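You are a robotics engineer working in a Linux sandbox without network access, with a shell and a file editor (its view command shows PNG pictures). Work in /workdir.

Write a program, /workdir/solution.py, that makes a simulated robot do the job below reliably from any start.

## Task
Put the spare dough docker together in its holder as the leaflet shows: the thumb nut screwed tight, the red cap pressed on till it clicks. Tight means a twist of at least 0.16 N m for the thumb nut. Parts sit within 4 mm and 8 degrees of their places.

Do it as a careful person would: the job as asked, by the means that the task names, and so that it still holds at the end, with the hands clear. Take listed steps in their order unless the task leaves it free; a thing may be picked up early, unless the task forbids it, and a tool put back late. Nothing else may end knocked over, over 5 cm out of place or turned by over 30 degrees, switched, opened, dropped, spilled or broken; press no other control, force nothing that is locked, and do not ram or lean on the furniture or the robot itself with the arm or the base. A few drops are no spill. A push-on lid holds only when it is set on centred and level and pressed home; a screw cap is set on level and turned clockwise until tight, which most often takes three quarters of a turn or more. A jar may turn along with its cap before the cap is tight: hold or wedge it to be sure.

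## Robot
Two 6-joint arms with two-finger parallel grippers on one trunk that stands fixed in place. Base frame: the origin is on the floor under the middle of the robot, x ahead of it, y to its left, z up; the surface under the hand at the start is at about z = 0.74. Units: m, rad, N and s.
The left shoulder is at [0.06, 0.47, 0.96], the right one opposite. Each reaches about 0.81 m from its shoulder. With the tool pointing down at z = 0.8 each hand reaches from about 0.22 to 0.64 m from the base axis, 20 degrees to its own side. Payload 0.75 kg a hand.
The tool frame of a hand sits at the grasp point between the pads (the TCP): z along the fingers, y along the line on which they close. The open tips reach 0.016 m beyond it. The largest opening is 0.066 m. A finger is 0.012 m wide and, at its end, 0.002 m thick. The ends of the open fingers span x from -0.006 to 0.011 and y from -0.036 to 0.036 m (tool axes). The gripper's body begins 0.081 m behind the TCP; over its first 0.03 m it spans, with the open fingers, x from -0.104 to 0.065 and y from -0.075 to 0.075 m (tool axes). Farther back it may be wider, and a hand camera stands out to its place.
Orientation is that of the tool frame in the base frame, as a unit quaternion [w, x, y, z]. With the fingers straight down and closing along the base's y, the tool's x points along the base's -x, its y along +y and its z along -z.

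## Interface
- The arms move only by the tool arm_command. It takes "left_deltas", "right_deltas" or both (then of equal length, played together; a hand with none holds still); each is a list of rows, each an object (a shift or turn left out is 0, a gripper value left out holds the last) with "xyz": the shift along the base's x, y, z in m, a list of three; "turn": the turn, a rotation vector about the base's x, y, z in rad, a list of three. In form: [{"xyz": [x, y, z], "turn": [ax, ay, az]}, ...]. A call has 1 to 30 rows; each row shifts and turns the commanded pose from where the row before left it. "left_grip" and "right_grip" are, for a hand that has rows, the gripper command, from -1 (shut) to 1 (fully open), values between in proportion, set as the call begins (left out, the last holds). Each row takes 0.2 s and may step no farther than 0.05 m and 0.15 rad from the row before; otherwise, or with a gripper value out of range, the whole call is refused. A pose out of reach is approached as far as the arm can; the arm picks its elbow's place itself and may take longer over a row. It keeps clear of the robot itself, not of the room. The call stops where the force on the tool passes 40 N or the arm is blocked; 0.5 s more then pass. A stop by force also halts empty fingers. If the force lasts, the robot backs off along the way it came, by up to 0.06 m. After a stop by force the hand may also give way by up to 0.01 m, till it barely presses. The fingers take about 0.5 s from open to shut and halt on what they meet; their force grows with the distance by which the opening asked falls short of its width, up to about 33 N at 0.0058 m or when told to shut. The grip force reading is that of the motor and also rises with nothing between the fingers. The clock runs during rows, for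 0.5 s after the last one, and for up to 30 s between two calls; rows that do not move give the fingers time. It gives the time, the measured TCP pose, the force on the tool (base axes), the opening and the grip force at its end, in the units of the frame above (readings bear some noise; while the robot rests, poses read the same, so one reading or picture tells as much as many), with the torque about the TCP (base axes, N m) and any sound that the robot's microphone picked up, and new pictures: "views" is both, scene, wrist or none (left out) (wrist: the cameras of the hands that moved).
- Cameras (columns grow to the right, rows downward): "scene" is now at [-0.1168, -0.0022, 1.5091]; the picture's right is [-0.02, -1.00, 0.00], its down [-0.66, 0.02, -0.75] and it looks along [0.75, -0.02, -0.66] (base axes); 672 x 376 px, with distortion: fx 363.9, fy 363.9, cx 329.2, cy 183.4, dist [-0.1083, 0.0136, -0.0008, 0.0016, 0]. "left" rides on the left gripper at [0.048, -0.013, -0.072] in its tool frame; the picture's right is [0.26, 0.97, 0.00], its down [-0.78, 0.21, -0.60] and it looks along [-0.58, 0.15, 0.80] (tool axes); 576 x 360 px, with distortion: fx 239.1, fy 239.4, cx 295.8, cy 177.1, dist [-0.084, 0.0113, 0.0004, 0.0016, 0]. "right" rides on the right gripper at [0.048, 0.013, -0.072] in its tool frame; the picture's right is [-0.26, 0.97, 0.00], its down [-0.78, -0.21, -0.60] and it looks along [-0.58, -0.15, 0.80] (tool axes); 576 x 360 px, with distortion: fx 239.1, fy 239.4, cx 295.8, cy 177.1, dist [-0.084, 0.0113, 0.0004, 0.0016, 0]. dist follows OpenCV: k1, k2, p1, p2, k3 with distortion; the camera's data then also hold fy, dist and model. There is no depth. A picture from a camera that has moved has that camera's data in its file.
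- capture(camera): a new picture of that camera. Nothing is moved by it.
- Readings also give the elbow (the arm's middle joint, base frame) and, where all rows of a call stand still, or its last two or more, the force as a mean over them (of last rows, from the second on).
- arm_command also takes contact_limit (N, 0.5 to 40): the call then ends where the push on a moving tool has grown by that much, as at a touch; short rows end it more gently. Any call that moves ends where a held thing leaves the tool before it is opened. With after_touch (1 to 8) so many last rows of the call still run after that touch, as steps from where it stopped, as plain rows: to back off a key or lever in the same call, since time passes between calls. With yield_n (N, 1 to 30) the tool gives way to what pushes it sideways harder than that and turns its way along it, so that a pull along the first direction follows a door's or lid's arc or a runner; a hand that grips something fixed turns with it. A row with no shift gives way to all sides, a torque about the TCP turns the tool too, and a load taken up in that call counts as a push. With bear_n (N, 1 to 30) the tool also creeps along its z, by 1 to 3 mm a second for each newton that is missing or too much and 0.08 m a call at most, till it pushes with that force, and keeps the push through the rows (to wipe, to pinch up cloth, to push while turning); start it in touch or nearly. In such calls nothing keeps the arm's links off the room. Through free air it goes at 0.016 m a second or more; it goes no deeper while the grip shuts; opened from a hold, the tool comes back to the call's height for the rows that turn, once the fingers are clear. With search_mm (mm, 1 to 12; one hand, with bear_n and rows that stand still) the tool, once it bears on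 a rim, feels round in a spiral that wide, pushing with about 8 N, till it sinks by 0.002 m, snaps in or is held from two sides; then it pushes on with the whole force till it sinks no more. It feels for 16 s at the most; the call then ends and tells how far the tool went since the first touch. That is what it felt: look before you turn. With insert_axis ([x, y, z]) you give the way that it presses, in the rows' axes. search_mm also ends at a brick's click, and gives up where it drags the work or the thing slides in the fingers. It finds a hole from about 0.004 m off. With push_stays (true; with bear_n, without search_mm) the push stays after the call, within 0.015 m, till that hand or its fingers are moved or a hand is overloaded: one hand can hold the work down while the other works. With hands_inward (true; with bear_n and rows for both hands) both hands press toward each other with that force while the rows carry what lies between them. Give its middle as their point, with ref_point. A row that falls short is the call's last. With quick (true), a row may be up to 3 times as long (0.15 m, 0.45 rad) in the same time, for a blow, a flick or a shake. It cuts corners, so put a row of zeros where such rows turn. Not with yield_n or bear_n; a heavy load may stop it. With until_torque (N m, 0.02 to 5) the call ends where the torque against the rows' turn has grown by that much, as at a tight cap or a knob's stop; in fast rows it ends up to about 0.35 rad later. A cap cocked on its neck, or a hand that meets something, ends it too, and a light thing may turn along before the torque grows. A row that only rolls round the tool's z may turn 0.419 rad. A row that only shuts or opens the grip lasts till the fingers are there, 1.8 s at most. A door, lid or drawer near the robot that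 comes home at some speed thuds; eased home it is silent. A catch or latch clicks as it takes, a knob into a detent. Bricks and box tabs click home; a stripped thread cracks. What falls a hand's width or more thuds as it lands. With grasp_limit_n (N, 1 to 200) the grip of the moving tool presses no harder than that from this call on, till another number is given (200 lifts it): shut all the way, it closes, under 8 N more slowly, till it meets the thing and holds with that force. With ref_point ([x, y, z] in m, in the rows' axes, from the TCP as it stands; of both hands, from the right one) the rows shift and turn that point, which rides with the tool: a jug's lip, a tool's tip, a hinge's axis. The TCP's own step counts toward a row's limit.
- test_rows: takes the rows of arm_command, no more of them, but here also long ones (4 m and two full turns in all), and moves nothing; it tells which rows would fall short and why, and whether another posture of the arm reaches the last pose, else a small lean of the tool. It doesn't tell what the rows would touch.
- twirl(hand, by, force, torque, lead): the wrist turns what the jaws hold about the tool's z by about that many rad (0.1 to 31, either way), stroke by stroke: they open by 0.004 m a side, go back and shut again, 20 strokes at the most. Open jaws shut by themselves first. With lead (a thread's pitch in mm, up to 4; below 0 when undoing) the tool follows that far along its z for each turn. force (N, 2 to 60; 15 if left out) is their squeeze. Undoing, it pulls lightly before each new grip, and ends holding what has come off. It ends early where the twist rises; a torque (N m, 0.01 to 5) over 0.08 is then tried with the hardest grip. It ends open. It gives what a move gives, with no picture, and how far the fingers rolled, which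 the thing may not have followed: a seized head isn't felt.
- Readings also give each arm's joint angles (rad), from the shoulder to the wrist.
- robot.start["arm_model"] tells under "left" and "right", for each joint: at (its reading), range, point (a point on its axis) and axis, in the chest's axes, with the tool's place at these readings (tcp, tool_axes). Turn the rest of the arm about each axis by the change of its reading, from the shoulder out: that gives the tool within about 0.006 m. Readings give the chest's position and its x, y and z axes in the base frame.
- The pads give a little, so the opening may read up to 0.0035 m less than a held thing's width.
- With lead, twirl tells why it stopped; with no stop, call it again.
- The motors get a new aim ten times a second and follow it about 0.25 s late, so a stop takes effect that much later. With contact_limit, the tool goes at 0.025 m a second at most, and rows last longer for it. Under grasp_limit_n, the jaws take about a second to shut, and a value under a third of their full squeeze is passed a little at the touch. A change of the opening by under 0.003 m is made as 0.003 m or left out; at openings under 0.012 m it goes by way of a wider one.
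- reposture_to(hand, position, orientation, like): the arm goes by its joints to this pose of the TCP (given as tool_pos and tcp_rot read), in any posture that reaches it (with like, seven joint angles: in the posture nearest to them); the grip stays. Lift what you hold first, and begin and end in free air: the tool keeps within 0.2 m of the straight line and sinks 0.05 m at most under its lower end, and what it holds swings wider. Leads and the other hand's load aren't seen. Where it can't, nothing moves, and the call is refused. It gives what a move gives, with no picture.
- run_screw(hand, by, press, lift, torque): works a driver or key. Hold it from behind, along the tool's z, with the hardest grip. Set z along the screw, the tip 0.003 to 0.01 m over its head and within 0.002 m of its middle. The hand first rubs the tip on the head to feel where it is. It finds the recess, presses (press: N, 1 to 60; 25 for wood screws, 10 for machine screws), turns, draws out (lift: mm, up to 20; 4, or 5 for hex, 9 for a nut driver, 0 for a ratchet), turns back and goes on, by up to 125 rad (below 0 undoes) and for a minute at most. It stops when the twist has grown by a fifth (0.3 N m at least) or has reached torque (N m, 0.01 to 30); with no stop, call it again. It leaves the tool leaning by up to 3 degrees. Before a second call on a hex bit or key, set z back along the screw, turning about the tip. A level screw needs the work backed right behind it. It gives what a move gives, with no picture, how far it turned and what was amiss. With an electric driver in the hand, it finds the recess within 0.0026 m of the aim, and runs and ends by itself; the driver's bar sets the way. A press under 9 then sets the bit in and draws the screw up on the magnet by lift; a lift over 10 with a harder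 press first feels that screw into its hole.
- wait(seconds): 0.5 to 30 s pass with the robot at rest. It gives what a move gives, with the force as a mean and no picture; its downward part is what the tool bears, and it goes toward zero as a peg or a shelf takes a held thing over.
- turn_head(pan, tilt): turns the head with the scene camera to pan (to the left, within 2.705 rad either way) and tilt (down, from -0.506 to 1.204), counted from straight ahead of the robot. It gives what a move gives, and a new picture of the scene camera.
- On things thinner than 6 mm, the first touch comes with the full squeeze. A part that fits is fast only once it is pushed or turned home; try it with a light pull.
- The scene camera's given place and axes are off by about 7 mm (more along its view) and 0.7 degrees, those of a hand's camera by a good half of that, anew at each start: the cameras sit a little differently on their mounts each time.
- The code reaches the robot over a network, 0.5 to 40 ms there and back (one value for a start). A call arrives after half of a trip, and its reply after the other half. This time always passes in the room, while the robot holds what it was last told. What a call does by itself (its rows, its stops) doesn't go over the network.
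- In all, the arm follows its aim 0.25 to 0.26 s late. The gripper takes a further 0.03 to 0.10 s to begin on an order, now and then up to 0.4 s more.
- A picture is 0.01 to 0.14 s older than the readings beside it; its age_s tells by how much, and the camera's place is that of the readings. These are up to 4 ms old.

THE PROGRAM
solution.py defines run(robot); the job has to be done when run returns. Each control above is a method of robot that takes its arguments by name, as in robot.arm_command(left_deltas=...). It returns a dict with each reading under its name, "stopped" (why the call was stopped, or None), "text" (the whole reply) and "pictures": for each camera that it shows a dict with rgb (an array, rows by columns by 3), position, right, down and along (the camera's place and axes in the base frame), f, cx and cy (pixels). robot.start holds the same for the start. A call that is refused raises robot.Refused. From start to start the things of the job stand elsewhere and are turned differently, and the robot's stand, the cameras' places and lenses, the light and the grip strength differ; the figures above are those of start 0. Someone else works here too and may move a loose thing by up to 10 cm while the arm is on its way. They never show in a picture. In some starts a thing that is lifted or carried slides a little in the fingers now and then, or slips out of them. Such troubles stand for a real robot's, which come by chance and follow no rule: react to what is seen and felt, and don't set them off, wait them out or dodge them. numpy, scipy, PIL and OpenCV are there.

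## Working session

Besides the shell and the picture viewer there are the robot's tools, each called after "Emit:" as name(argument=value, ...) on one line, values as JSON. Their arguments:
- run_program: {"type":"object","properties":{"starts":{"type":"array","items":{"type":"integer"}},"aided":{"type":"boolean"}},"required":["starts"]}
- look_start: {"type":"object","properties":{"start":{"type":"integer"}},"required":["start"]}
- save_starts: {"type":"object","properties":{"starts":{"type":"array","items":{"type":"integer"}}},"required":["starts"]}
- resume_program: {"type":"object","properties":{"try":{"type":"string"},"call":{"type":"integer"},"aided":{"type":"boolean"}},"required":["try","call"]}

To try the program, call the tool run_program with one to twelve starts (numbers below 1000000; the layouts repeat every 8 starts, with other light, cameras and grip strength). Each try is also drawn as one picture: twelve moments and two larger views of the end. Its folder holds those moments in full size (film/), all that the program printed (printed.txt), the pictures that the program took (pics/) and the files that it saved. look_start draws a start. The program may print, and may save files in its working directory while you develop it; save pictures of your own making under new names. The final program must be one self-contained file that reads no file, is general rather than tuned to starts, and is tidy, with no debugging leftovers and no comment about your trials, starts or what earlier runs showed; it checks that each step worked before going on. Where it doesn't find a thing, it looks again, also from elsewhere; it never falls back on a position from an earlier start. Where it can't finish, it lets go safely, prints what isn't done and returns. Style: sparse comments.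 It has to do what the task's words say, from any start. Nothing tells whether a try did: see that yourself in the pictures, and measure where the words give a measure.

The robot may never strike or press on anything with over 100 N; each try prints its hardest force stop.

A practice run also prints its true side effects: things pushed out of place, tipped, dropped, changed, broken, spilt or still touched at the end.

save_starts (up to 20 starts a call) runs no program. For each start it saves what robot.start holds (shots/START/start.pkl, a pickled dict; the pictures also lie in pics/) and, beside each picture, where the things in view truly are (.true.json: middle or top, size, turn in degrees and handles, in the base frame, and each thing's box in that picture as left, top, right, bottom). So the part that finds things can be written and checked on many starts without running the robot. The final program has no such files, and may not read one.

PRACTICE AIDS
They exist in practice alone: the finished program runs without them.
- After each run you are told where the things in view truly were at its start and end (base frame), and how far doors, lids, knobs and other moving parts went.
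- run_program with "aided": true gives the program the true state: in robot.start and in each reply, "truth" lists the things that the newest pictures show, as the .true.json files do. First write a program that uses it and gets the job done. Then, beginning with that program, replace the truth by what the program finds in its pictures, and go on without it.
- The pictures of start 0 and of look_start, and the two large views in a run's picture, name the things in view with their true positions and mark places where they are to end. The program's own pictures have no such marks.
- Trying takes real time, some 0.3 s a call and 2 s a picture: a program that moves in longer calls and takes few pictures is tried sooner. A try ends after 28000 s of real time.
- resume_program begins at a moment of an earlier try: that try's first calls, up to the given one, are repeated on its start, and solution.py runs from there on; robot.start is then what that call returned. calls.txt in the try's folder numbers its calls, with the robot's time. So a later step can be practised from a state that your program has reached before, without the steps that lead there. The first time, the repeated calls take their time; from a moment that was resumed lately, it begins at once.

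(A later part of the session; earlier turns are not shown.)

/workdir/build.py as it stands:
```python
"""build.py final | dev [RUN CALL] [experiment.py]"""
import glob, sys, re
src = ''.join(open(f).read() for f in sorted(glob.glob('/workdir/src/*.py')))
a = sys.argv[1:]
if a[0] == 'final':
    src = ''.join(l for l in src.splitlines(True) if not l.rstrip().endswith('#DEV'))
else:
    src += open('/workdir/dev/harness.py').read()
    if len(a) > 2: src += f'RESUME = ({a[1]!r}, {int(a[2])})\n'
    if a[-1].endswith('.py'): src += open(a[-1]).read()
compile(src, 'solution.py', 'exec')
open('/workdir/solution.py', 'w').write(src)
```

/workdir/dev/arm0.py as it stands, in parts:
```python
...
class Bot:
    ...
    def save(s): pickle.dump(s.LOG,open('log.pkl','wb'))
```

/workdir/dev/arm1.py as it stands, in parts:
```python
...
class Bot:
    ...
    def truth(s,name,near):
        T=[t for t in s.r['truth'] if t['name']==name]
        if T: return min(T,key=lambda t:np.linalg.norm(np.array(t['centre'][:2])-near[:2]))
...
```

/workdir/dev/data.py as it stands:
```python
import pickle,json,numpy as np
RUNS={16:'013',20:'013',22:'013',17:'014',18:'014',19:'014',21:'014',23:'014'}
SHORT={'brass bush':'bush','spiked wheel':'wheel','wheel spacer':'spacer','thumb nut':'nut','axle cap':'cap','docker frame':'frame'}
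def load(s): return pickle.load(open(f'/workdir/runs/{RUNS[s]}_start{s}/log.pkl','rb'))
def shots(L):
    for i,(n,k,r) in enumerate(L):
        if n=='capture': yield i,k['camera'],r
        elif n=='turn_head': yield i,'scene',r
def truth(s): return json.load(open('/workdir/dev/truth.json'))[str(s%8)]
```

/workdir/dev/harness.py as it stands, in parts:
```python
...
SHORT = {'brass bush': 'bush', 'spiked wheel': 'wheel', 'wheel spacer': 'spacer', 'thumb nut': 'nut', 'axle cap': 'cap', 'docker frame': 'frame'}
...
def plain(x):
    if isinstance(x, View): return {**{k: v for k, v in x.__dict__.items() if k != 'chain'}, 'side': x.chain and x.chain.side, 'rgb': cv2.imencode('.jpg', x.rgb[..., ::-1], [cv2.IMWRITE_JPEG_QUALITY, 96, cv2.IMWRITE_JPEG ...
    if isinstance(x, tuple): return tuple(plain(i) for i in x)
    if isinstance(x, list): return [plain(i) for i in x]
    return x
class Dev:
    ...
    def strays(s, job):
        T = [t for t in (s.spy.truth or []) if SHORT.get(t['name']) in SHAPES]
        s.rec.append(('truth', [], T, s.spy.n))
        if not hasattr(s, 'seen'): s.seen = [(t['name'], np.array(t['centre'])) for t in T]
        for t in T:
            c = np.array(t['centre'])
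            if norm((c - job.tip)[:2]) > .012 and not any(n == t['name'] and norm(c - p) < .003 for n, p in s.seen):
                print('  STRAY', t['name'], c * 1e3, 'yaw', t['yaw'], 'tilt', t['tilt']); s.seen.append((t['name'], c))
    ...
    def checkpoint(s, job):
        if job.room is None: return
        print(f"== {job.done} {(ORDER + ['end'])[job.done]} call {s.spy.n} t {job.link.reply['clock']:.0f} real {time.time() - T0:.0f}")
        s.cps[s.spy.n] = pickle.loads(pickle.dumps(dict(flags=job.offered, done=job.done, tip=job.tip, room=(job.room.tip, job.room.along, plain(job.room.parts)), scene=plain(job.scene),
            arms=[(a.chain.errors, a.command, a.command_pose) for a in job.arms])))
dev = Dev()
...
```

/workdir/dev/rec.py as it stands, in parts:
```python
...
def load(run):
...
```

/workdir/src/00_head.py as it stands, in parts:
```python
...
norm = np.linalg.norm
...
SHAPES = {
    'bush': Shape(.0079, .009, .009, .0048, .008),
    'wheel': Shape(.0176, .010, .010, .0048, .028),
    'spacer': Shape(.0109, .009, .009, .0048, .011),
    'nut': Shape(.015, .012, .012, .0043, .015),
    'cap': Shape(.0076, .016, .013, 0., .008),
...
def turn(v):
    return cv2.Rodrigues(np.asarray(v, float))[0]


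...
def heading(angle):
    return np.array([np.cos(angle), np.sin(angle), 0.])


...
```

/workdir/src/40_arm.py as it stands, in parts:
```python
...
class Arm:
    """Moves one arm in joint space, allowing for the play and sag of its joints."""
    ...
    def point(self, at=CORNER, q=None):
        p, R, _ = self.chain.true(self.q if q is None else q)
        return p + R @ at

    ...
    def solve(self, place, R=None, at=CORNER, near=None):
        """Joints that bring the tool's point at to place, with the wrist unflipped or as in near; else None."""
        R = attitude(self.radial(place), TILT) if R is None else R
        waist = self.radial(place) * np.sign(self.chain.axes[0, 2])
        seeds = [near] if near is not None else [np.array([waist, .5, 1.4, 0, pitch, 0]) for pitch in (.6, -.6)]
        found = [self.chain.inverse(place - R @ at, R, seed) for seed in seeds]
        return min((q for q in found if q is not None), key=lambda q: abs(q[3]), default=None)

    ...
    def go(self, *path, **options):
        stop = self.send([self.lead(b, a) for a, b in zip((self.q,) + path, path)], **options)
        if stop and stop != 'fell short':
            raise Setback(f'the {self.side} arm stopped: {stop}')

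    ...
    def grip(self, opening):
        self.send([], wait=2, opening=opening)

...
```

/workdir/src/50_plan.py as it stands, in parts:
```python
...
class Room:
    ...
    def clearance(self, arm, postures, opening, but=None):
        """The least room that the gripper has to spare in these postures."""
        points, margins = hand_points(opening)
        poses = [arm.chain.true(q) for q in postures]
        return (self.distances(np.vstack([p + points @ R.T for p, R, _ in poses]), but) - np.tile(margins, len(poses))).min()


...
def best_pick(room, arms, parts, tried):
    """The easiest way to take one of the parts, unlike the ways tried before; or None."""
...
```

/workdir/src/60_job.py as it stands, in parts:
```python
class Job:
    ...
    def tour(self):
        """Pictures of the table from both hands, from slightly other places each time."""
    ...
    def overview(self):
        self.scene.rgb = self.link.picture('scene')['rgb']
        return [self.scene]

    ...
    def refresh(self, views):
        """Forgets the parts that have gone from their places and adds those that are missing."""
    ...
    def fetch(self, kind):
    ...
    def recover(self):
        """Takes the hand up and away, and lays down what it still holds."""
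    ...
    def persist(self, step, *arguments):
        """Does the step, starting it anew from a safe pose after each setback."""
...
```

```bash
cd /workdir; ls runs/024_start50 runs/022_start50; cat dev/x5.py; for d in runs/022_start50 runs/024_start50 runs/022_start45 runs/024_start45 runs/022_start47 runs/024_start47; do echo == $d; grep -E "seated" $d/printed.txt | tail -4 | cut -c1-220; done
```

```text
runs/022_start50:
calls.txt
dev.pkl
film
film.png
pics
printed.txt
solution.py

runs/024_start50:
calls.txt
dev.pkl
film
film.png
pics
printed.txt
solution.py
real_screw = Job.screw
def x_screw(job, level):
    ok = real_screw(job, level)
    print('SCREWED', ok, job.link.reply['clock'])
    for start in (21, 11, 16, 26, 6):
        job.arm.link.robot.capture(camera='scene'); print('   nut', dev.near('nut', job.tip))
        job.wrench(NUT_SEAT, deg(start))
    return True
Job.screw = x_screw
== runs/022_start50
  seated #594 [-0.4  0.3  3.3] q 0.81 T[-3.5 -1.8  3.3] yaw -104.0 tilt 1 | frame T[-3.4 -2.6  0. ] yaw -89.0 tilt 1
  seated #668 [ 1.5  3.  -0.7] q 0.85 T[-1.1  1.   0. ] yaw -105.0 tilt 0 | frame T[-2.4 -2.6  0. ] yaw -91.0 tilt 0
  seated #703 [-1.6 -1.5  0.6] q 1.00 T[-2.7 -1.5  0.5] yaw -21.0 tilt 1 | frame T[-2.4 -2.6  0. ] yaw -91.0 tilt 1
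  seated #714 [-1.3  0.9  0.3] q 0.96 T[-2.7 -1.5  0.5] yaw -21.0 tilt 1 | frame T[-2.4 -2.6  0. ] yaw -91.0 tilt 1
== runs/024_start50
  seated #596 [-0.3  2.7  3.1] q 0.91 T[-3.4 -0.7  3.3] yaw -85.0 tilt 0 | frame T[-3.9 -2.2  0. ] yaw -90.0 tilt 0
  seated #776 [ 2.1 -0.5 -0.9] q 0.80 T[-1.1 -2.4  0. ] yaw -86.0 tilt 0 | frame T[-2.9 -3.2  0. ] yaw -91.0 tilt 0
  seated #810 [ 0.4 -0.6 -0.4] q 0.99 T[-3.  -2.2  0.5] yaw -47.0 tilt 0 | frame T[-2.9 -3.2  0. ] yaw -90.0 tilt 0
  seated #821 [ 0.3  0.3 -0.4] q 0.96 T[-3.  -2.2  0.5] yaw -47.0 tilt 0 | frame T[-2.9 -3.2  0. ] yaw -90.0 tilt 0
== runs/022_start45
  seated #618 [-0.3 -0.9  2.9] q 0.83 T[-4.6 -5.8  3.3] yaw -64.0 tilt 1 | frame T[-4.3 -4.9  0. ] yaw -89.0 tilt 1
  seated #701 [ 2.7  3.2 -1.1] q 0.84 T[-2.3 -3.   0. ] yaw -65.0 tilt 0 | frame T[-3.3 -4.9  0. ] yaw -90.0 tilt 0
  seated #737 [-0.5  0.2 -0.3] q 0.96 T[-3.5 -4.8  0.5] yaw -55.0 tilt 0 | frame T[-3.3 -4.9  0. ] yaw -90.0 tilt 0
  seated #748 [-0.5  0.3 -0.4] q 0.98 T[-3.5 -4.8  0.5] yaw -55.0 tilt 0 | frame T[-3.3 -4.9  0. ] yaw -90.0 tilt 0
== runs/024_start45
  seated #593 [1.  2.7 2.5] q 0.88 T[-2.2 -3.1  3.3] yaw -59.0 tilt 1 | frame T[-4.5 -5.4  0. ] yaw -90.0 tilt 1
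  seated #787 [ 1.6  0.9 -1.5] q 0.91 T[-3.2 -5.8  0. ] yaw -60.0 tilt 0 | frame T[-3.5 -5.4  0. ] yaw -91.0 tilt 0
  seated #820 [-0.7 -2.4 -0.5] q 0.99 T[-3.4 -8.7  0.5] yaw -61.0 tilt 0 | frame T[-3.5 -6.4  0. ] yaw -90.0 tilt 0
  seated #831 [-0.6 -2.4 -0.3] q 0.98 T[-3.4 -8.7  0.5] yaw -61.0 tilt 0 | frame T[-3.5 -6.4  0. ] yaw -90.0 tilt 0
== runs/022_start47
  seated #643 [-1.1  0.2  3.3] q 0.82 T[-2.5  1.8  3.3] yaw -29.0 tilt 1 | frame T[-2.8  2.6  0. ] yaw -89.0 tilt 1
  seated #720 [ 2. -0. -1.] q 0.91 T[-0.4  2.6  0. ] yaw -30.0 tilt 0 | frame T[-1.8  1.6  0. ] yaw -90.0 tilt 0
  seated #764 [-0.  -0.3 -1.2] q 0.93 T[-1.8  0.8  0.5] yaw -28.0 tilt 1 | frame T[-1.8  2.6  0. ] yaw -90.0 tilt 1
  seated #775 [-0.3 -0.9 -0.4] q 0.96 T[-1.8  0.8  0.5] yaw -28.0 tilt 1 | frame T[-1.8  2.6  0. ] yaw -90.0 tilt 1
== runs/024_start47
  seated #603 [-1.1 -0.8  2.9] q 0.86 T[-2.7  2.2  3.3] yaw -38.0 tilt 1 | frame T[-2.5  2.8  0. ] yaw -89.0 tilt 1
  seated #785 [ 1.7  2.9 -1. ] q 0.93 T[-0.6  6.   0. ] yaw -40.0 tilt 0 | frame T[-1.5  2.8  0. ] yaw -91.0 tilt 0
  seated #825 [-1.2 -3.4  0.1] q 0.99 T[-1.9  0.1  0.5] yaw -29.0 tilt 1 | frame T[-1.5  1.8  0. ] yaw -90.0 tilt 1
  seated #836 [-1.2 -2.9 -0.1] q 0.98 T[-1.9  0.1  0.5] yaw -29.0 tilt 1 | frame T[-1.5  1.8  0. ] yaw -90.0 tilt 1
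```

```bash
cd /workdir
python3 - <<'E'
import json, numpy as np
T=json.load(open('dev/truth.json'))
print(type(T), list(T)[:10] if isinstance(T,dict) else len(T))
k=list(T)[0]
print(T[k][:3] if isinstance(T[k],list) else T[k])
E
cat dev/lib.py dev/rec.py; ls dev shots 2>/dev/null
```

```text
<class 'dict'> ['0', '4', '6', '1', '2', '3', '5', '7']
[{'kind': 'bush', 'c': [0.665, -0.129, 0.744], 'yaw': -69.0}, {'kind': 'wheel', 'c': [0.421, 0.05, 0.745], 'yaw': -72.0}, {'kind': 'spacer', 'c': [0.48, -0.126, 0.744], 'yaw': -65.0}]
import glob,sys,time
sys.path.insert(0,'/workdir/dev')
exec(''.join(open(f).read() for f in sorted(glob.glob('/workdir/src/*.py'))))
import data
from PIL import Image
np.set_printoptions(precision=2,suppress=True,linewidth=190)
def views_of(L):
    ch={h:Chain(L[0][2],h) for h in ('left','right')}
    V=[]
    for i,h,r in data.shots(L):
        v=View(r['pictures'][h],ch.get(h),r); v.i=i; v.h=h; V.append(v)
    return ch,V
def tile(v,ctr,pts=(),w=90,hh=70,s=4,gam=.7,text=''):
    u=v.project(ctr); x0,y0=int(u[0])-w//2,int(u[1])-hh//2
    im=np.array(Image.fromarray((255*(v.rgb/255.)**gam).astype('uint8')).crop((x0,y0,x0+w,y0+hh)).resize((w*s,hh*s),Image.BICUBIC))
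    if len(pts):
        for P in (v.project(pts)-[x0,y0]+.5)*s-.5: cv2.circle(im,(int(round(P[0])),int(round(P[1]))),1,(255,0,255),-1)
    im=np.ascontiguousarray(im[::-1,::-1]) if v.chain else im
    cv2.putText(im,text,(2,12),0,.45,(255,255,0),1)
    return im
def sheet(T,c=5,f='/tmp/m.png'):
    T=list(T)+[np.zeros_like(T[0])]*(-len(T)%c)
    Image.fromarray(np.vstack([np.hstack(T[i:i+c]) for i in range(0,len(T),c)])).save(f)
def calibrated(s):
    import pickle
    E,marks=pickle.load(open('/workdir/dev/cal.pkl','rb'))[s]
    ch,V=views_of(data.load(s))
    for h in ch: ch[h].errors[:]=E[h]
    for v in V:
        if v.chain: v.relocate()
    return ch,V,marks
from lib import *
import pickle
def load(run):
    D=pickle.load(open(glob.glob(f'/workdir/runs/{run}*/dev.pkl')[0],'rb'))
    ch={h:Chain(D['start'],h) for h in ('left','right')}
    if D['cps']:
        for h,a in zip(ch,next(iter(D['cps'].values()))['arms']): ch[h].errors[:len(a[0])]=a[0]
    def mk(d):
        v=View.__new__(View); v.__dict__.update(d); v.chain=ch.get(d['side']); v.rgb=v.rgb if v.rgb.ndim==3 else cv2.imdecode(v.rgb,1)[...,::-1].copy(); return v
    D['ch']=ch; D['mk']=mk
    D['rec']=[(r[0],[mk(d) for d in r[1]])+tuple(r[2:]) for r in D['rec']]
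    return D
def held_tiles(r,**k):
    _,V,tip,q,hold,fit=r[:6]; hold=Hold(*hold); T=[]
    for v in V:
        c=v.tcp+v.tool@hold.centre
        p=outline(hold.kind,c,v.tool@attitude(0,hold.tilt)[2],v.place)[0]
        p=np.vstack([p[~behind_fingers(v,p)],axle_outline(tip,v.place,.012 if hold.kind=='cap' else THREAD)[0]])
        T.append(tile(v,c-.012*UP,p,text=f'{hold.kind} {fit:.2f} ax {q:.2f}',**{**dict(w=150,hh=150,s=3),**k}))
    return T
dev:
a1.py
arm0.py
arm1.py
arm2.py
ax1.py
base.py
cal.pkl
cal1.py
cal2.py
data.py
dcam.py
fing.py
fing2.py
geo.py
harness.py
kin.py
lib.py
model.py
mont.py
obs.pkl
obs.py
rec.py
stats.py
tips.pkl
truth.json
w1.py
w1lib.py
w2.py
w3.py
w4.py
w5.py
w6.py
x1.py
x2.py
x3.py
x5.py

shots:
0
1
10
11
12
13
14
15
2
3
4
5
6
7
8
9
```

```bash
cd /workdir; cat > /tmp/lay.py <<'E'
import json, numpy as np, cv2, glob
from PIL import Image
T=json.load(open('dev/truth.json'))
for k in sorted(T):
    c=np.array([t['c'] for t in T[k] if t['kind'] in ('bush','wheel','spacer','nut','cap')])
    print(k,[(t['kind'],t['c'],t['yaw']) for t in T[k] if t['kind'] not in ('bush','wheel','spacer','nut','cap')], c.min(0),c.max(0))
ims=[np.array(Image.open(glob.glob(f'shots/{k}/pics/*scene.png')[0]).convert('RGB')) for k in range(8)]
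Image.fromarray(np.vstack([np.hstack(ims[i:i+2]) for i in range(0,8,2)])).save('/tmp/m.png')
E
python3 /tmp/lay.py
```

```text
0 [('frame', [0.626, -0.07, 0.838], -90.0)] [ 0.356 -0.361  0.744] [0.665 0.254 0.748]
1 [('frame', [0.626, 0.03, 0.838], -90.0)] [ 0.381 -0.32   0.744] [0.647 0.391 0.748]
2 [('frame', [0.626, 0.03, 0.838], -90.0)] [ 0.362 -0.313  0.744] [0.68  0.363 0.748]
3 [('frame', [0.625, 0.03, 0.838], -90.0)] [ 0.361 -0.239  0.744] [0.663 0.382 0.748]
4 [('frame', [0.626, -0.07, 0.838], -90.0)] [ 0.395 -0.325  0.744] [0.687 0.275 0.748]
5 [('frame', [0.626, -0.07, 0.838], -90.0)] [ 0.393 -0.441  0.744] [0.695 0.265 0.748]
6 [('frame', [0.626, -0.07, 0.838], -90.0)] [ 0.347 -0.421  0.744] [0.653 0.299 0.748]
7 [('frame', [0.626, 0.03, 0.838], -90.0)] [ 0.374 -0.279  0.744] [0.651 0.373 0.748]
```

View /tmp/m.png

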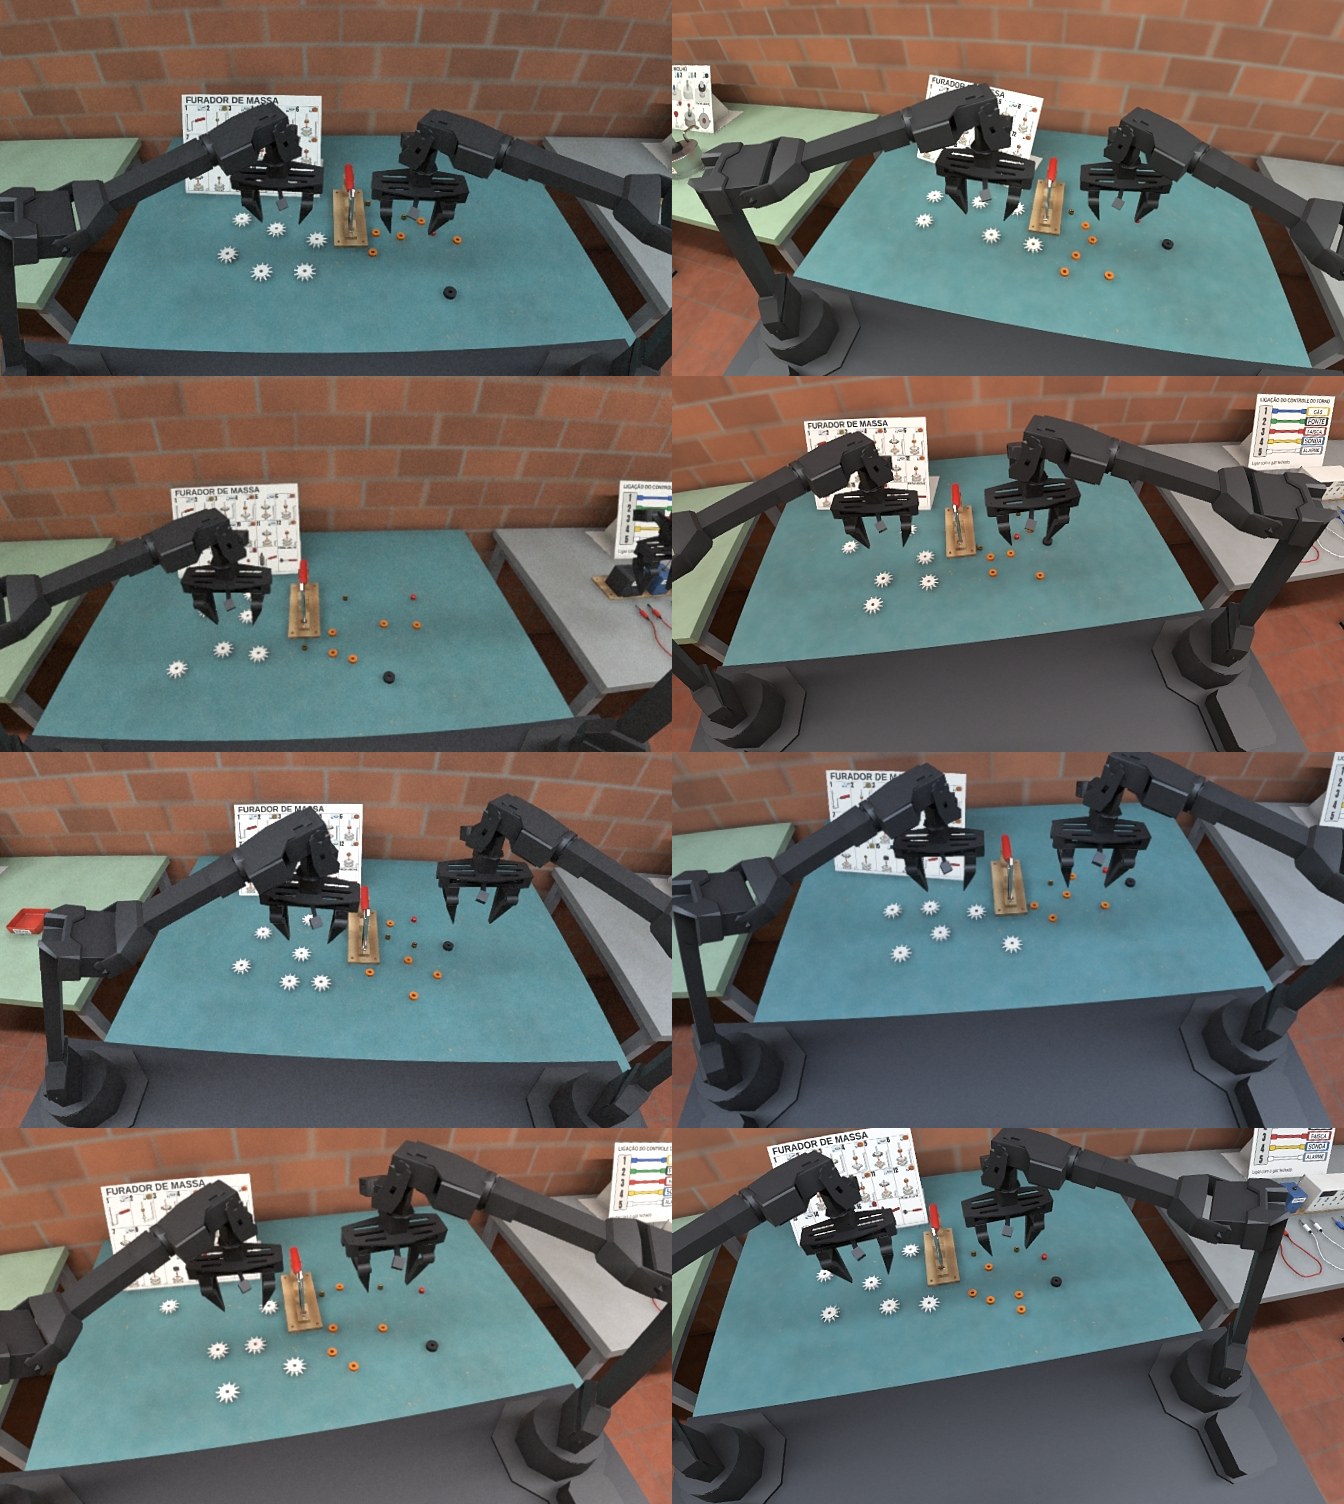

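```bash
cd /workdir; for d in runs/019* runs/021* runs/022* runs/023* runs/024*; do awk -v d=$(basename $d) '/^== /{step=$2" "$3} /SETBACK|STRAY/{print d, step, substr($0,1,110)}' $d/printed.txt | head -5; done | grep -v "^019_start2[6-9]" | cut -c1-150
```

```text
019_start24 9 wheel SETBACK the wheel could not be gripped
019_start25 4 spacer SETBACK the spacer could not be gripped
019_start30 1 wheel SETBACK the left arm stopped: stopped in row 4 (left hand): the held thing left the tool; the commanded pose i
021_start37 0 bush SETBACK the bush is not where it was
021_start37 0 bush SETBACK the bush is not where it was
021_start37 0 bush SETBACK the bush is not where it was
021_start37 0 bush SETBACK the bush is not where it was
021_start37 0 bush SETBACK the bush is not where it was
021_start38 4 spacer SETBACK the spacer is not where it was
021_start38 4 spacer SETBACK the right arm stopped: stopped (right hand): the held thing left the tool; the commanded pose is now t
021_start38 9 wheel SETBACK the left arm stopped: stopped (left hand): the held thing left the tool; the commanded pose is now the
021_start38 11 wheel SETBACK no wheel was found within reach
021_start38 11 wheel SETBACK no wheel was found within reach
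021_start39 0 bush SETBACK the bush is not where it was
021_start40 7 wheel SETBACK the left arm stopped: stopped (left hand): the held thing left the tool; the commanded pose is now the
021_start40 8 spacer SETBACK the spacer is not where it was
022_start30 0 bush SETBACK the bush is not where it was
022_start30 11 wheel SETBACK the left arm stopped: stopped in row 16 (left hand): the held thing left the tool; the commanded pose 
022_start30 11 wheel   STRAY spiked wheel [607.  93. 745.] yaw -95.0 tilt 180
022_start38 6 spacer SETBACK the spacer is not where it was
022_start38 6 spacer   STRAY wheel spacer [ 413. -139.  744.] yaw -56.0 tilt 0
022_start40 3 wheel SETBACK the left arm stopped: stopped in row 10 (left hand): the held thing left the tool; the commanded pose 
022_start40 3 wheel   STRAY spiked wheel [509.   8. 745.] yaw -103.0 tilt 0
022_start44 0 bush SETBACK the bush is not where it was
022_start44 0 bush   STRAY brass bush [ 518. -257.  744.] yaw -110.0 tilt 0
022_start44 5 wheel SETBACK the left arm stopped: stopped in row 6 (left hand): the force on the tool passed its limit at 45 N (th
022_start44 5 wheel SETBACK the left arm stopped: stopped in row 8 (left hand): the force on the tool passed its limit at 48 N (th
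022_start44 5 wheel SETBACK the wheel is not on its seat
022_start45 4 spacer SETBACK the spacer is not where it was
022_start45 4 spacer   STRAY wheel spacer [ 470. -180.  744.] yaw -116.0 tilt 0
022_start45 5 wheel SETBACK the left arm stopped: stopped in row 6 (left hand): the force on the tool passed its limit at 49 N (th
022_start47 7 wheel SETBACK the left arm stopped: stopped in row 8 (left hand): the force on the tool passed its limit at 47 N (th
022_start49 11 wheel SETBACK the left arm stopped: stopped in row 9 (left hand): the held thing left the tool; the commanded pose i
022_start49 11 wheel   STRAY spiked wheel [582. 250. 745.] yaw 86.0 tilt 180
022_start49 13 nut SETBACK the nut is not tight
022_start49 13 nut SETBACK the nut is not tight
022_start49 13 nut SETBACK the nut is not tight
022_start51 1 wheel SETBACK the wheel is not where it was
022_start51 1 wheel   STRAY spiked wheel [526. 232. 745.] yaw -76.0 tilt 0
022_start51 11 wheel   STRAY wheel spacer [535.  29. 818.] yaw -103.0 tilt 1
022_start54 13 nut SETBACK the right arm stopped: stopped in row 10 (right hand): the force on the tool passed its limit at 48 N 
022_start54 13 nut SETBACK the right arm stopped: stopped in row 10 (right hand): the held thing left the tool; the commanded pos
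022_start54 13 nut SETBACK the right arm stopped: stopped in row 10 (right hand): the held thing left the tool; the commanded pos
023_start44 11 wheel SETBACK the wheel is not on its seat
023_start44 11 wheel SETBACK the wheel is not on its seat
023_start44 11 wheel SETBACK the wheel is not on its seat
023_start44 11 wheel SETBACK the wheel is not on its seat
023_start44 11 wheel SETBACK the wheel is not on its seat
023_start45 11 wheel SETBACK the left arm stopped: stopped in row 9 (left hand): the held thing left the tool; the commanded pose i
023_start45 11 wheel   STRAY spiked wheel [576. 195. 745.] yaw -25.0 tilt 0
023_start47 7 wheel SETBACK the wheel is not on its seat
023_start47 7 wheel SETBACK the wheel is not on its seat
023_start47 7 wheel SETBACK the wheel is not on its seat
023_start47 7 wheel SETBACK the wheel is not on its seat
023_start47 7 wheel SETBACK the wheel is not on its seat
023_start49 2 spacer SETBACK the spacer is not on its seat
023_start49 3 wheel SETBACK the left arm stopped: stopped in row 4 (left hand): the held thing left the tool; the commanded pose i
023_start49 3 wheel   STRAY spiked wheel [442. 184. 745.] yaw -105.0 tilt 0
023_start49 8 spacer SETBACK the spacer does not go on the axle
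023_start49 8 spacer SETBACK the spacer is not on its seat
023_start51 9 wheel SETBACK the left arm stopped: stopped in row 9 (left hand): the held thing left the tool; the commanded pose i
023_start51 9 wheel   STRAY spiked wheel [472. 187. 745.] yaw 89.0 tilt 180
023_start51 11 wheel   STRAY spiked wheel [534.  29. 809.] yaw -89.0 tilt 1
023_start51 11 wheel   STRAY wheel spacer [534.  29. 874.] yaw -102.0 tilt 1
023_start51 11 wheel   STRAY spiked wheel [534.  29. 865.] yaw 90.0 tilt 179
023_start54 5 wheel SETBACK the wheel is not on its seat
023_start54 7 wheel SETBACK the wheel is not on its seat
024_start49 1 wheel SETBACK the left arm stopped: stopped in row 7 (left hand): the held thing left the tool; the commanded pose i
024_start49 14 cap SETBACK the cap is not where it was
024_start49 14 cap   STRAY axle cap [ 614. -326.  748.] yaw -67.0 tilt 0
024_start50 5 wheel SETBACK the wheel is not where it was
024_start50 5 wheel   STRAY spiked wheel [371. 273. 745.] yaw -59.0 tilt 0
```

```bash
cd /workdir; python3 - <<'E'
import re,glob,numpy as np
for d in sorted(glob.glob('runs/02[1-4]*')):
    step=None; out=[]; seen=set()
    for l in open(d+'/printed.txt'):
        m=re.match(r'== (\d+) (\w+)',l)
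        if m: step=m.group(1)+m.group(2)[0]; first=True
        m=re.search(r'sight #\d+ .* hold \[.*?\] \S+ d\[(.*?)\] (\S+) q (\S+)',l)
        if m:
            v=np.array(m.group(1).split(),float); a=float(m.group(2))
            if np.linalg.norm(v)>2.2 or abs(a)>7: out.append(f'{step}{"" if first else "*"}({v[0]:.0f},{v[2]:.0f},{a:.0f})')
            first=False
        if 'left the tool' in l and 'SETBACK' in l: out.append(step+'-OUT')
    print(d[5:8],d[-2:],' '.join(out))
E
```

```text
021 32 13n(3,1,-1)
021 33 9w(2,1,-0)
021 34 4s(-1,-2,0) 5w(2,-4,-0) 7w(2,-4,0)
021 35 
021 36 
021 37 
021 38 4s-OUT 7w(2,0,-1) 9w-OUT
021 39 
021 40 7w-OUT
021 41 
021 42 10s*(0,1,12)
021 43 
022 30 11w-OUT
022 37 7w(2,2,-1)
022 38 
022 40 3w-OUT
022 44 
022 45 7w(3,1,-0)
022 46 11w(2,2,-0)
022 47 
022 49 11w-OUT
022 50 8s(3,0,-1)
022 51 
022 54 1w(1,-4,-0) 3w(2,0,-0) 13n-OUT 13n-OUT
023 44 
023 45 11w-OUT
023 47 
023 49 1w(1,-3,1) 3w-OUT 8s*(1,-0,12)
023 51 9w-OUT 11w(2,-4,1)
023 54 
024 44 
024 45 4s(2,0,-0)
024 47 
024 49 1w-OUT 5w(2,-0,-0)
024 50 0b(-0,-0,10) 8s(2,-0,-2)
024 54 
```

```bash
cd /workdir; for d in runs/019_start30 runs/021_start38 runs/021_start40 runs/022_start30 runs/022_start40 runs/022_start49 runs/023_start45 runs/023_start49 runs/023_start51 runs/024_start49; do echo == $d; grep -E "lying|shut|left the tool|STRAY" $d/printed.txt | grep -B3 -A1 "SETBACK" | grep -v SETBACK | sed -E 's/ph .*//; s/ e\[.*Tz//; s/\[".*"\]//; s/\[.stop.*one.\]//' | cut -c1-130; done; ls runs/024_start49/pics | head -3
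```

```text
== runs/019_start30
  lying #75 left [477.6 160.  743.5] d[ 1.5 -2.  -1.5] 
    shut (trim [-0.1  0.4]) #80 r106 [ 1.2 -0.1  2.5]0.03 w32.8
   ! 81 arm_command  stopped in row 4 (left hand): the held thing left the tool; the commanded pose is now the measured one
  lying #91 right [396.7 -25.2 743.5] d[-0.6 -0.5 -1.5] 
== runs/021_start38
  lying #225 right [ 477.3 -268.2  744.3] d[ 0.1  0.8 -0.2] 
    shut (trim [ 0.6 -0.5]) #230 r285 [-0.3  1.4  0.9]-0.02 w21.1
   ! 232 reposture_to ['heard: thud, thud', 'stopped (right hand): the held thing left the tool; the commanded pose is now the mea
  lying #242 right [ 371.8 -166.4  744.9] d[-0.2  0.1  0.4] 
--
  lying #434 left [654.9 302.1 744.9] d[-0.2 -1.  -0.1] 
    shut (trim [0.5 0.4]) #438 r581 [0.5 0.1 1.2]0.08 w33.1
   ! 441 reposture_to ['heard: thud', 'stopped (left hand): the held thing left the tool; the commanded pose is now the measured o
  lying #451 left [605.   22.7 746.7] d[-1.3  0.9  1.7] 
== runs/021_start40
  lying #334 left [604.2 238.9 744.5] d[ 0.5 -0.4 -0.5] 
    shut (trim [-0.4  0.3]) #339 r448 [ 0.3 -0.9  0.8]0.00 w32.8
   ! 341 reposture_to ['heard: thud', 'stopped (left hand): the held thing left the tool; the commanded pose is now the measured o
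  lying #351 left [590.1 220.4 744.5] d[-1.2 -0.5 -0.5] 
== runs/022_start30
  lying #484 left [654.9 304.2 744.6] d[-0.1  0.4 -0.4] 
    shut (trim [ 0.9 -0.9]) #489 r751 [-0.6  1.4  0.5]-0.09 w32.9
   ! 491 arm_command ['heard: thud', 'stopped in row 16 (left hand): the held thing left the tool; the commanded pose is now the m
  STRAY spiked wheel [607.  93. 745.] yaw -95.0 tilt 180
== runs/022_start40
  lying #170 left [528.4  22.3 745.4] d[-0.4 -0.4  0.4] 
    shut (trim [-0.6 -0.5]) #174 r212 [-0.1 -0.3  0.7]0.00 w32.8
   ! 176 arm_command ['heard: thud', 'stopped in row 10 (left hand): the held thing left the tool; the commanded pose is now the m
  STRAY spiked wheel [509.   8. 745.] yaw -103.0 tilt 0
== runs/022_start49
  lying #477 left [579.1 388.4 744.9] d[-0.1 -0.3 -0.1] 
    shut (trim [ 0.2 -0.2]) #481 r828 [ 0.5 -0.8  1.1]0.03 w33.0
   ! 483 arm_command ['heard: thud', 'stopped in row 9 (left hand): the held thing left the tool; the commanded pose is now the me
  STRAY spiked wheel [582. 250. 745.] yaw 86.0 tilt 180
== runs/023_start45
  lying #458 left [541.7 271.2 747.5] d[-2.1  0.5  2.5] 
    shut (trim [0.1 0.5]) #463 r710 [0.5 0.9 0.6]-0.06 w32.8
   ! 465 arm_command ['heard: thud', 'stopped in row 9 (left hand): the held thing left the tool; the commanded pose is now the me
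  STRAY spiked wheel [576. 195. 745.] yaw -25.0 tilt 0
== runs/023_start49
  lying #210 left [457.5 172.1 745.4] d[-0.7  0.1  0.4] 
    shut (trim [-0.  -0.2]) #214 r243 [ 0.1 -0.2  0.8]0.01 w33.0
   ! 215 arm_command  [434.9 186.  800.8]
  STRAY spiked wheel [442. 184. 745.] yaw -105.0 tilt 0
== runs/023_start51
  lying #386 left [436.2 268.3 744.8] d[-0.3  0.1 -0.2] 
    shut (trim [-0.1  0.2]) #391 r539 [ 1.5 -0.2  0.7]-0.01 w32.8
   ! 393 arm_command ['heard: thud', 'stopped in row 9 (left hand): the held thing left the tool; the commanded pose is now the me
  STRAY spiked wheel [472. 187. 745.] yaw 89.0 tilt 180
== runs/024_start49
  lying #101 left [447.7  51.4 746.5] d[-0.8  1.3  1.5] 
    shut (trim [ 0.4 -0.5]) #106 r130 [-0.6  0.5 -0. ]0.02 w33.0
   ! 123 arm_command  [528.8  30.4 852.3]
  lying #150 right [375.5 -42.5 745.4] d[-0.3 -0.2  0.9] 
000_left.json
000_left.png
000_right.json
```

```bash
cd /workdir
cat > dev/x6.py <<'E'
class Dropped(Exception): pass
def x_drop(job):
    job.persist(job.survey); dev.checkpoint(job)
    rng = np.random.default_rng(int(abs(job.tip[0]) * 1e7))
    real_carry = Arm.carry
    state = {}
    def carry(arm, goal):
        state['n'] += 1
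        share = np.clip(state['at'] - (state['n'] - 1), 0, 1)
        if share >= 1 and state['n'] == 1: return real_carry(arm, goal)
        q = arm.q + share * (goal - arm.q)
        arm.go(q)
        p = arm.point(job.hold.centre)
        if p[2] > .80:
            R = turn(heading(rng.uniform(0, 7)) * rng.uniform(0, .45)) @ arm.axes
            q = arm.solve(p, R, job.hold.centre, arm.q)
            if q is not None and abs(q - arm.q).max() < 1.2 and job.room.clearance(arm, [q], .04) > .004: arm.go(q)
        state['p'] = arm.point(job.hold.centre)
        arm.grip(.066)
        raise Dropped
    Arm.carry = carry
    def odd():
        return [t for t in dev.spy.truth if SHORT.get(t['name']) in SHAPES and (3 < t['tilt'] < 177 or t['centre'][2] > .7505 or t['centre'][2] < .7 or (t['name'] == 'axle cap' and t['tilt'] > 90))]
    for kind in 'wheel spacer wheel bush wheel spacer wheel nut wheel cap wheel spacer wheel bush'.split():
        state.update(n=0, at=rng.uniform(.15, 1.9), p=None)
        print('== DROP', kind, dev.spy.n, round(state['at'], 2))
        try:
            job.refresh(job.overview())
            parts = [p for p in job.room.parts if p.kind == kind]
            fresh = [p for p in parts if any(norm(p.place - c) < .012 for n, c in getattr(dev, 'first', []))]
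            if not hasattr(dev, 'first'): dev.first = [(p.kind, p.place) for p in job.room.parts]
            pick = best_pick(job.room, job.arms, fresh or parts, job.tried)
            if not pick: print('  no pick'); continue
            dev.strays(job)
            job.choose = lambda kind: pick
            job.fetch(kind)
        except Dropped: job.hold = None
        except Setback as e: print('SETBACK', e)
        try: job.recover()
        except Setback as e: print('SETBACK', e)
        job.overview(); print('  from', None if state['p'] is None else state['p'] * 1e3); dev.strays(job)
    dev.rec.append(('tour', plain(job.overview() + job.tour()), None))
    job.overview(); dev.strays(job)
    for t in odd(): print('ODD', t['name'], np.array(t['centre']) * 1e3, t['tilt'])
EXPERIMENT = x_drop
E
python3 build.py dev dev/x6.py
```

```text
(no output)
```

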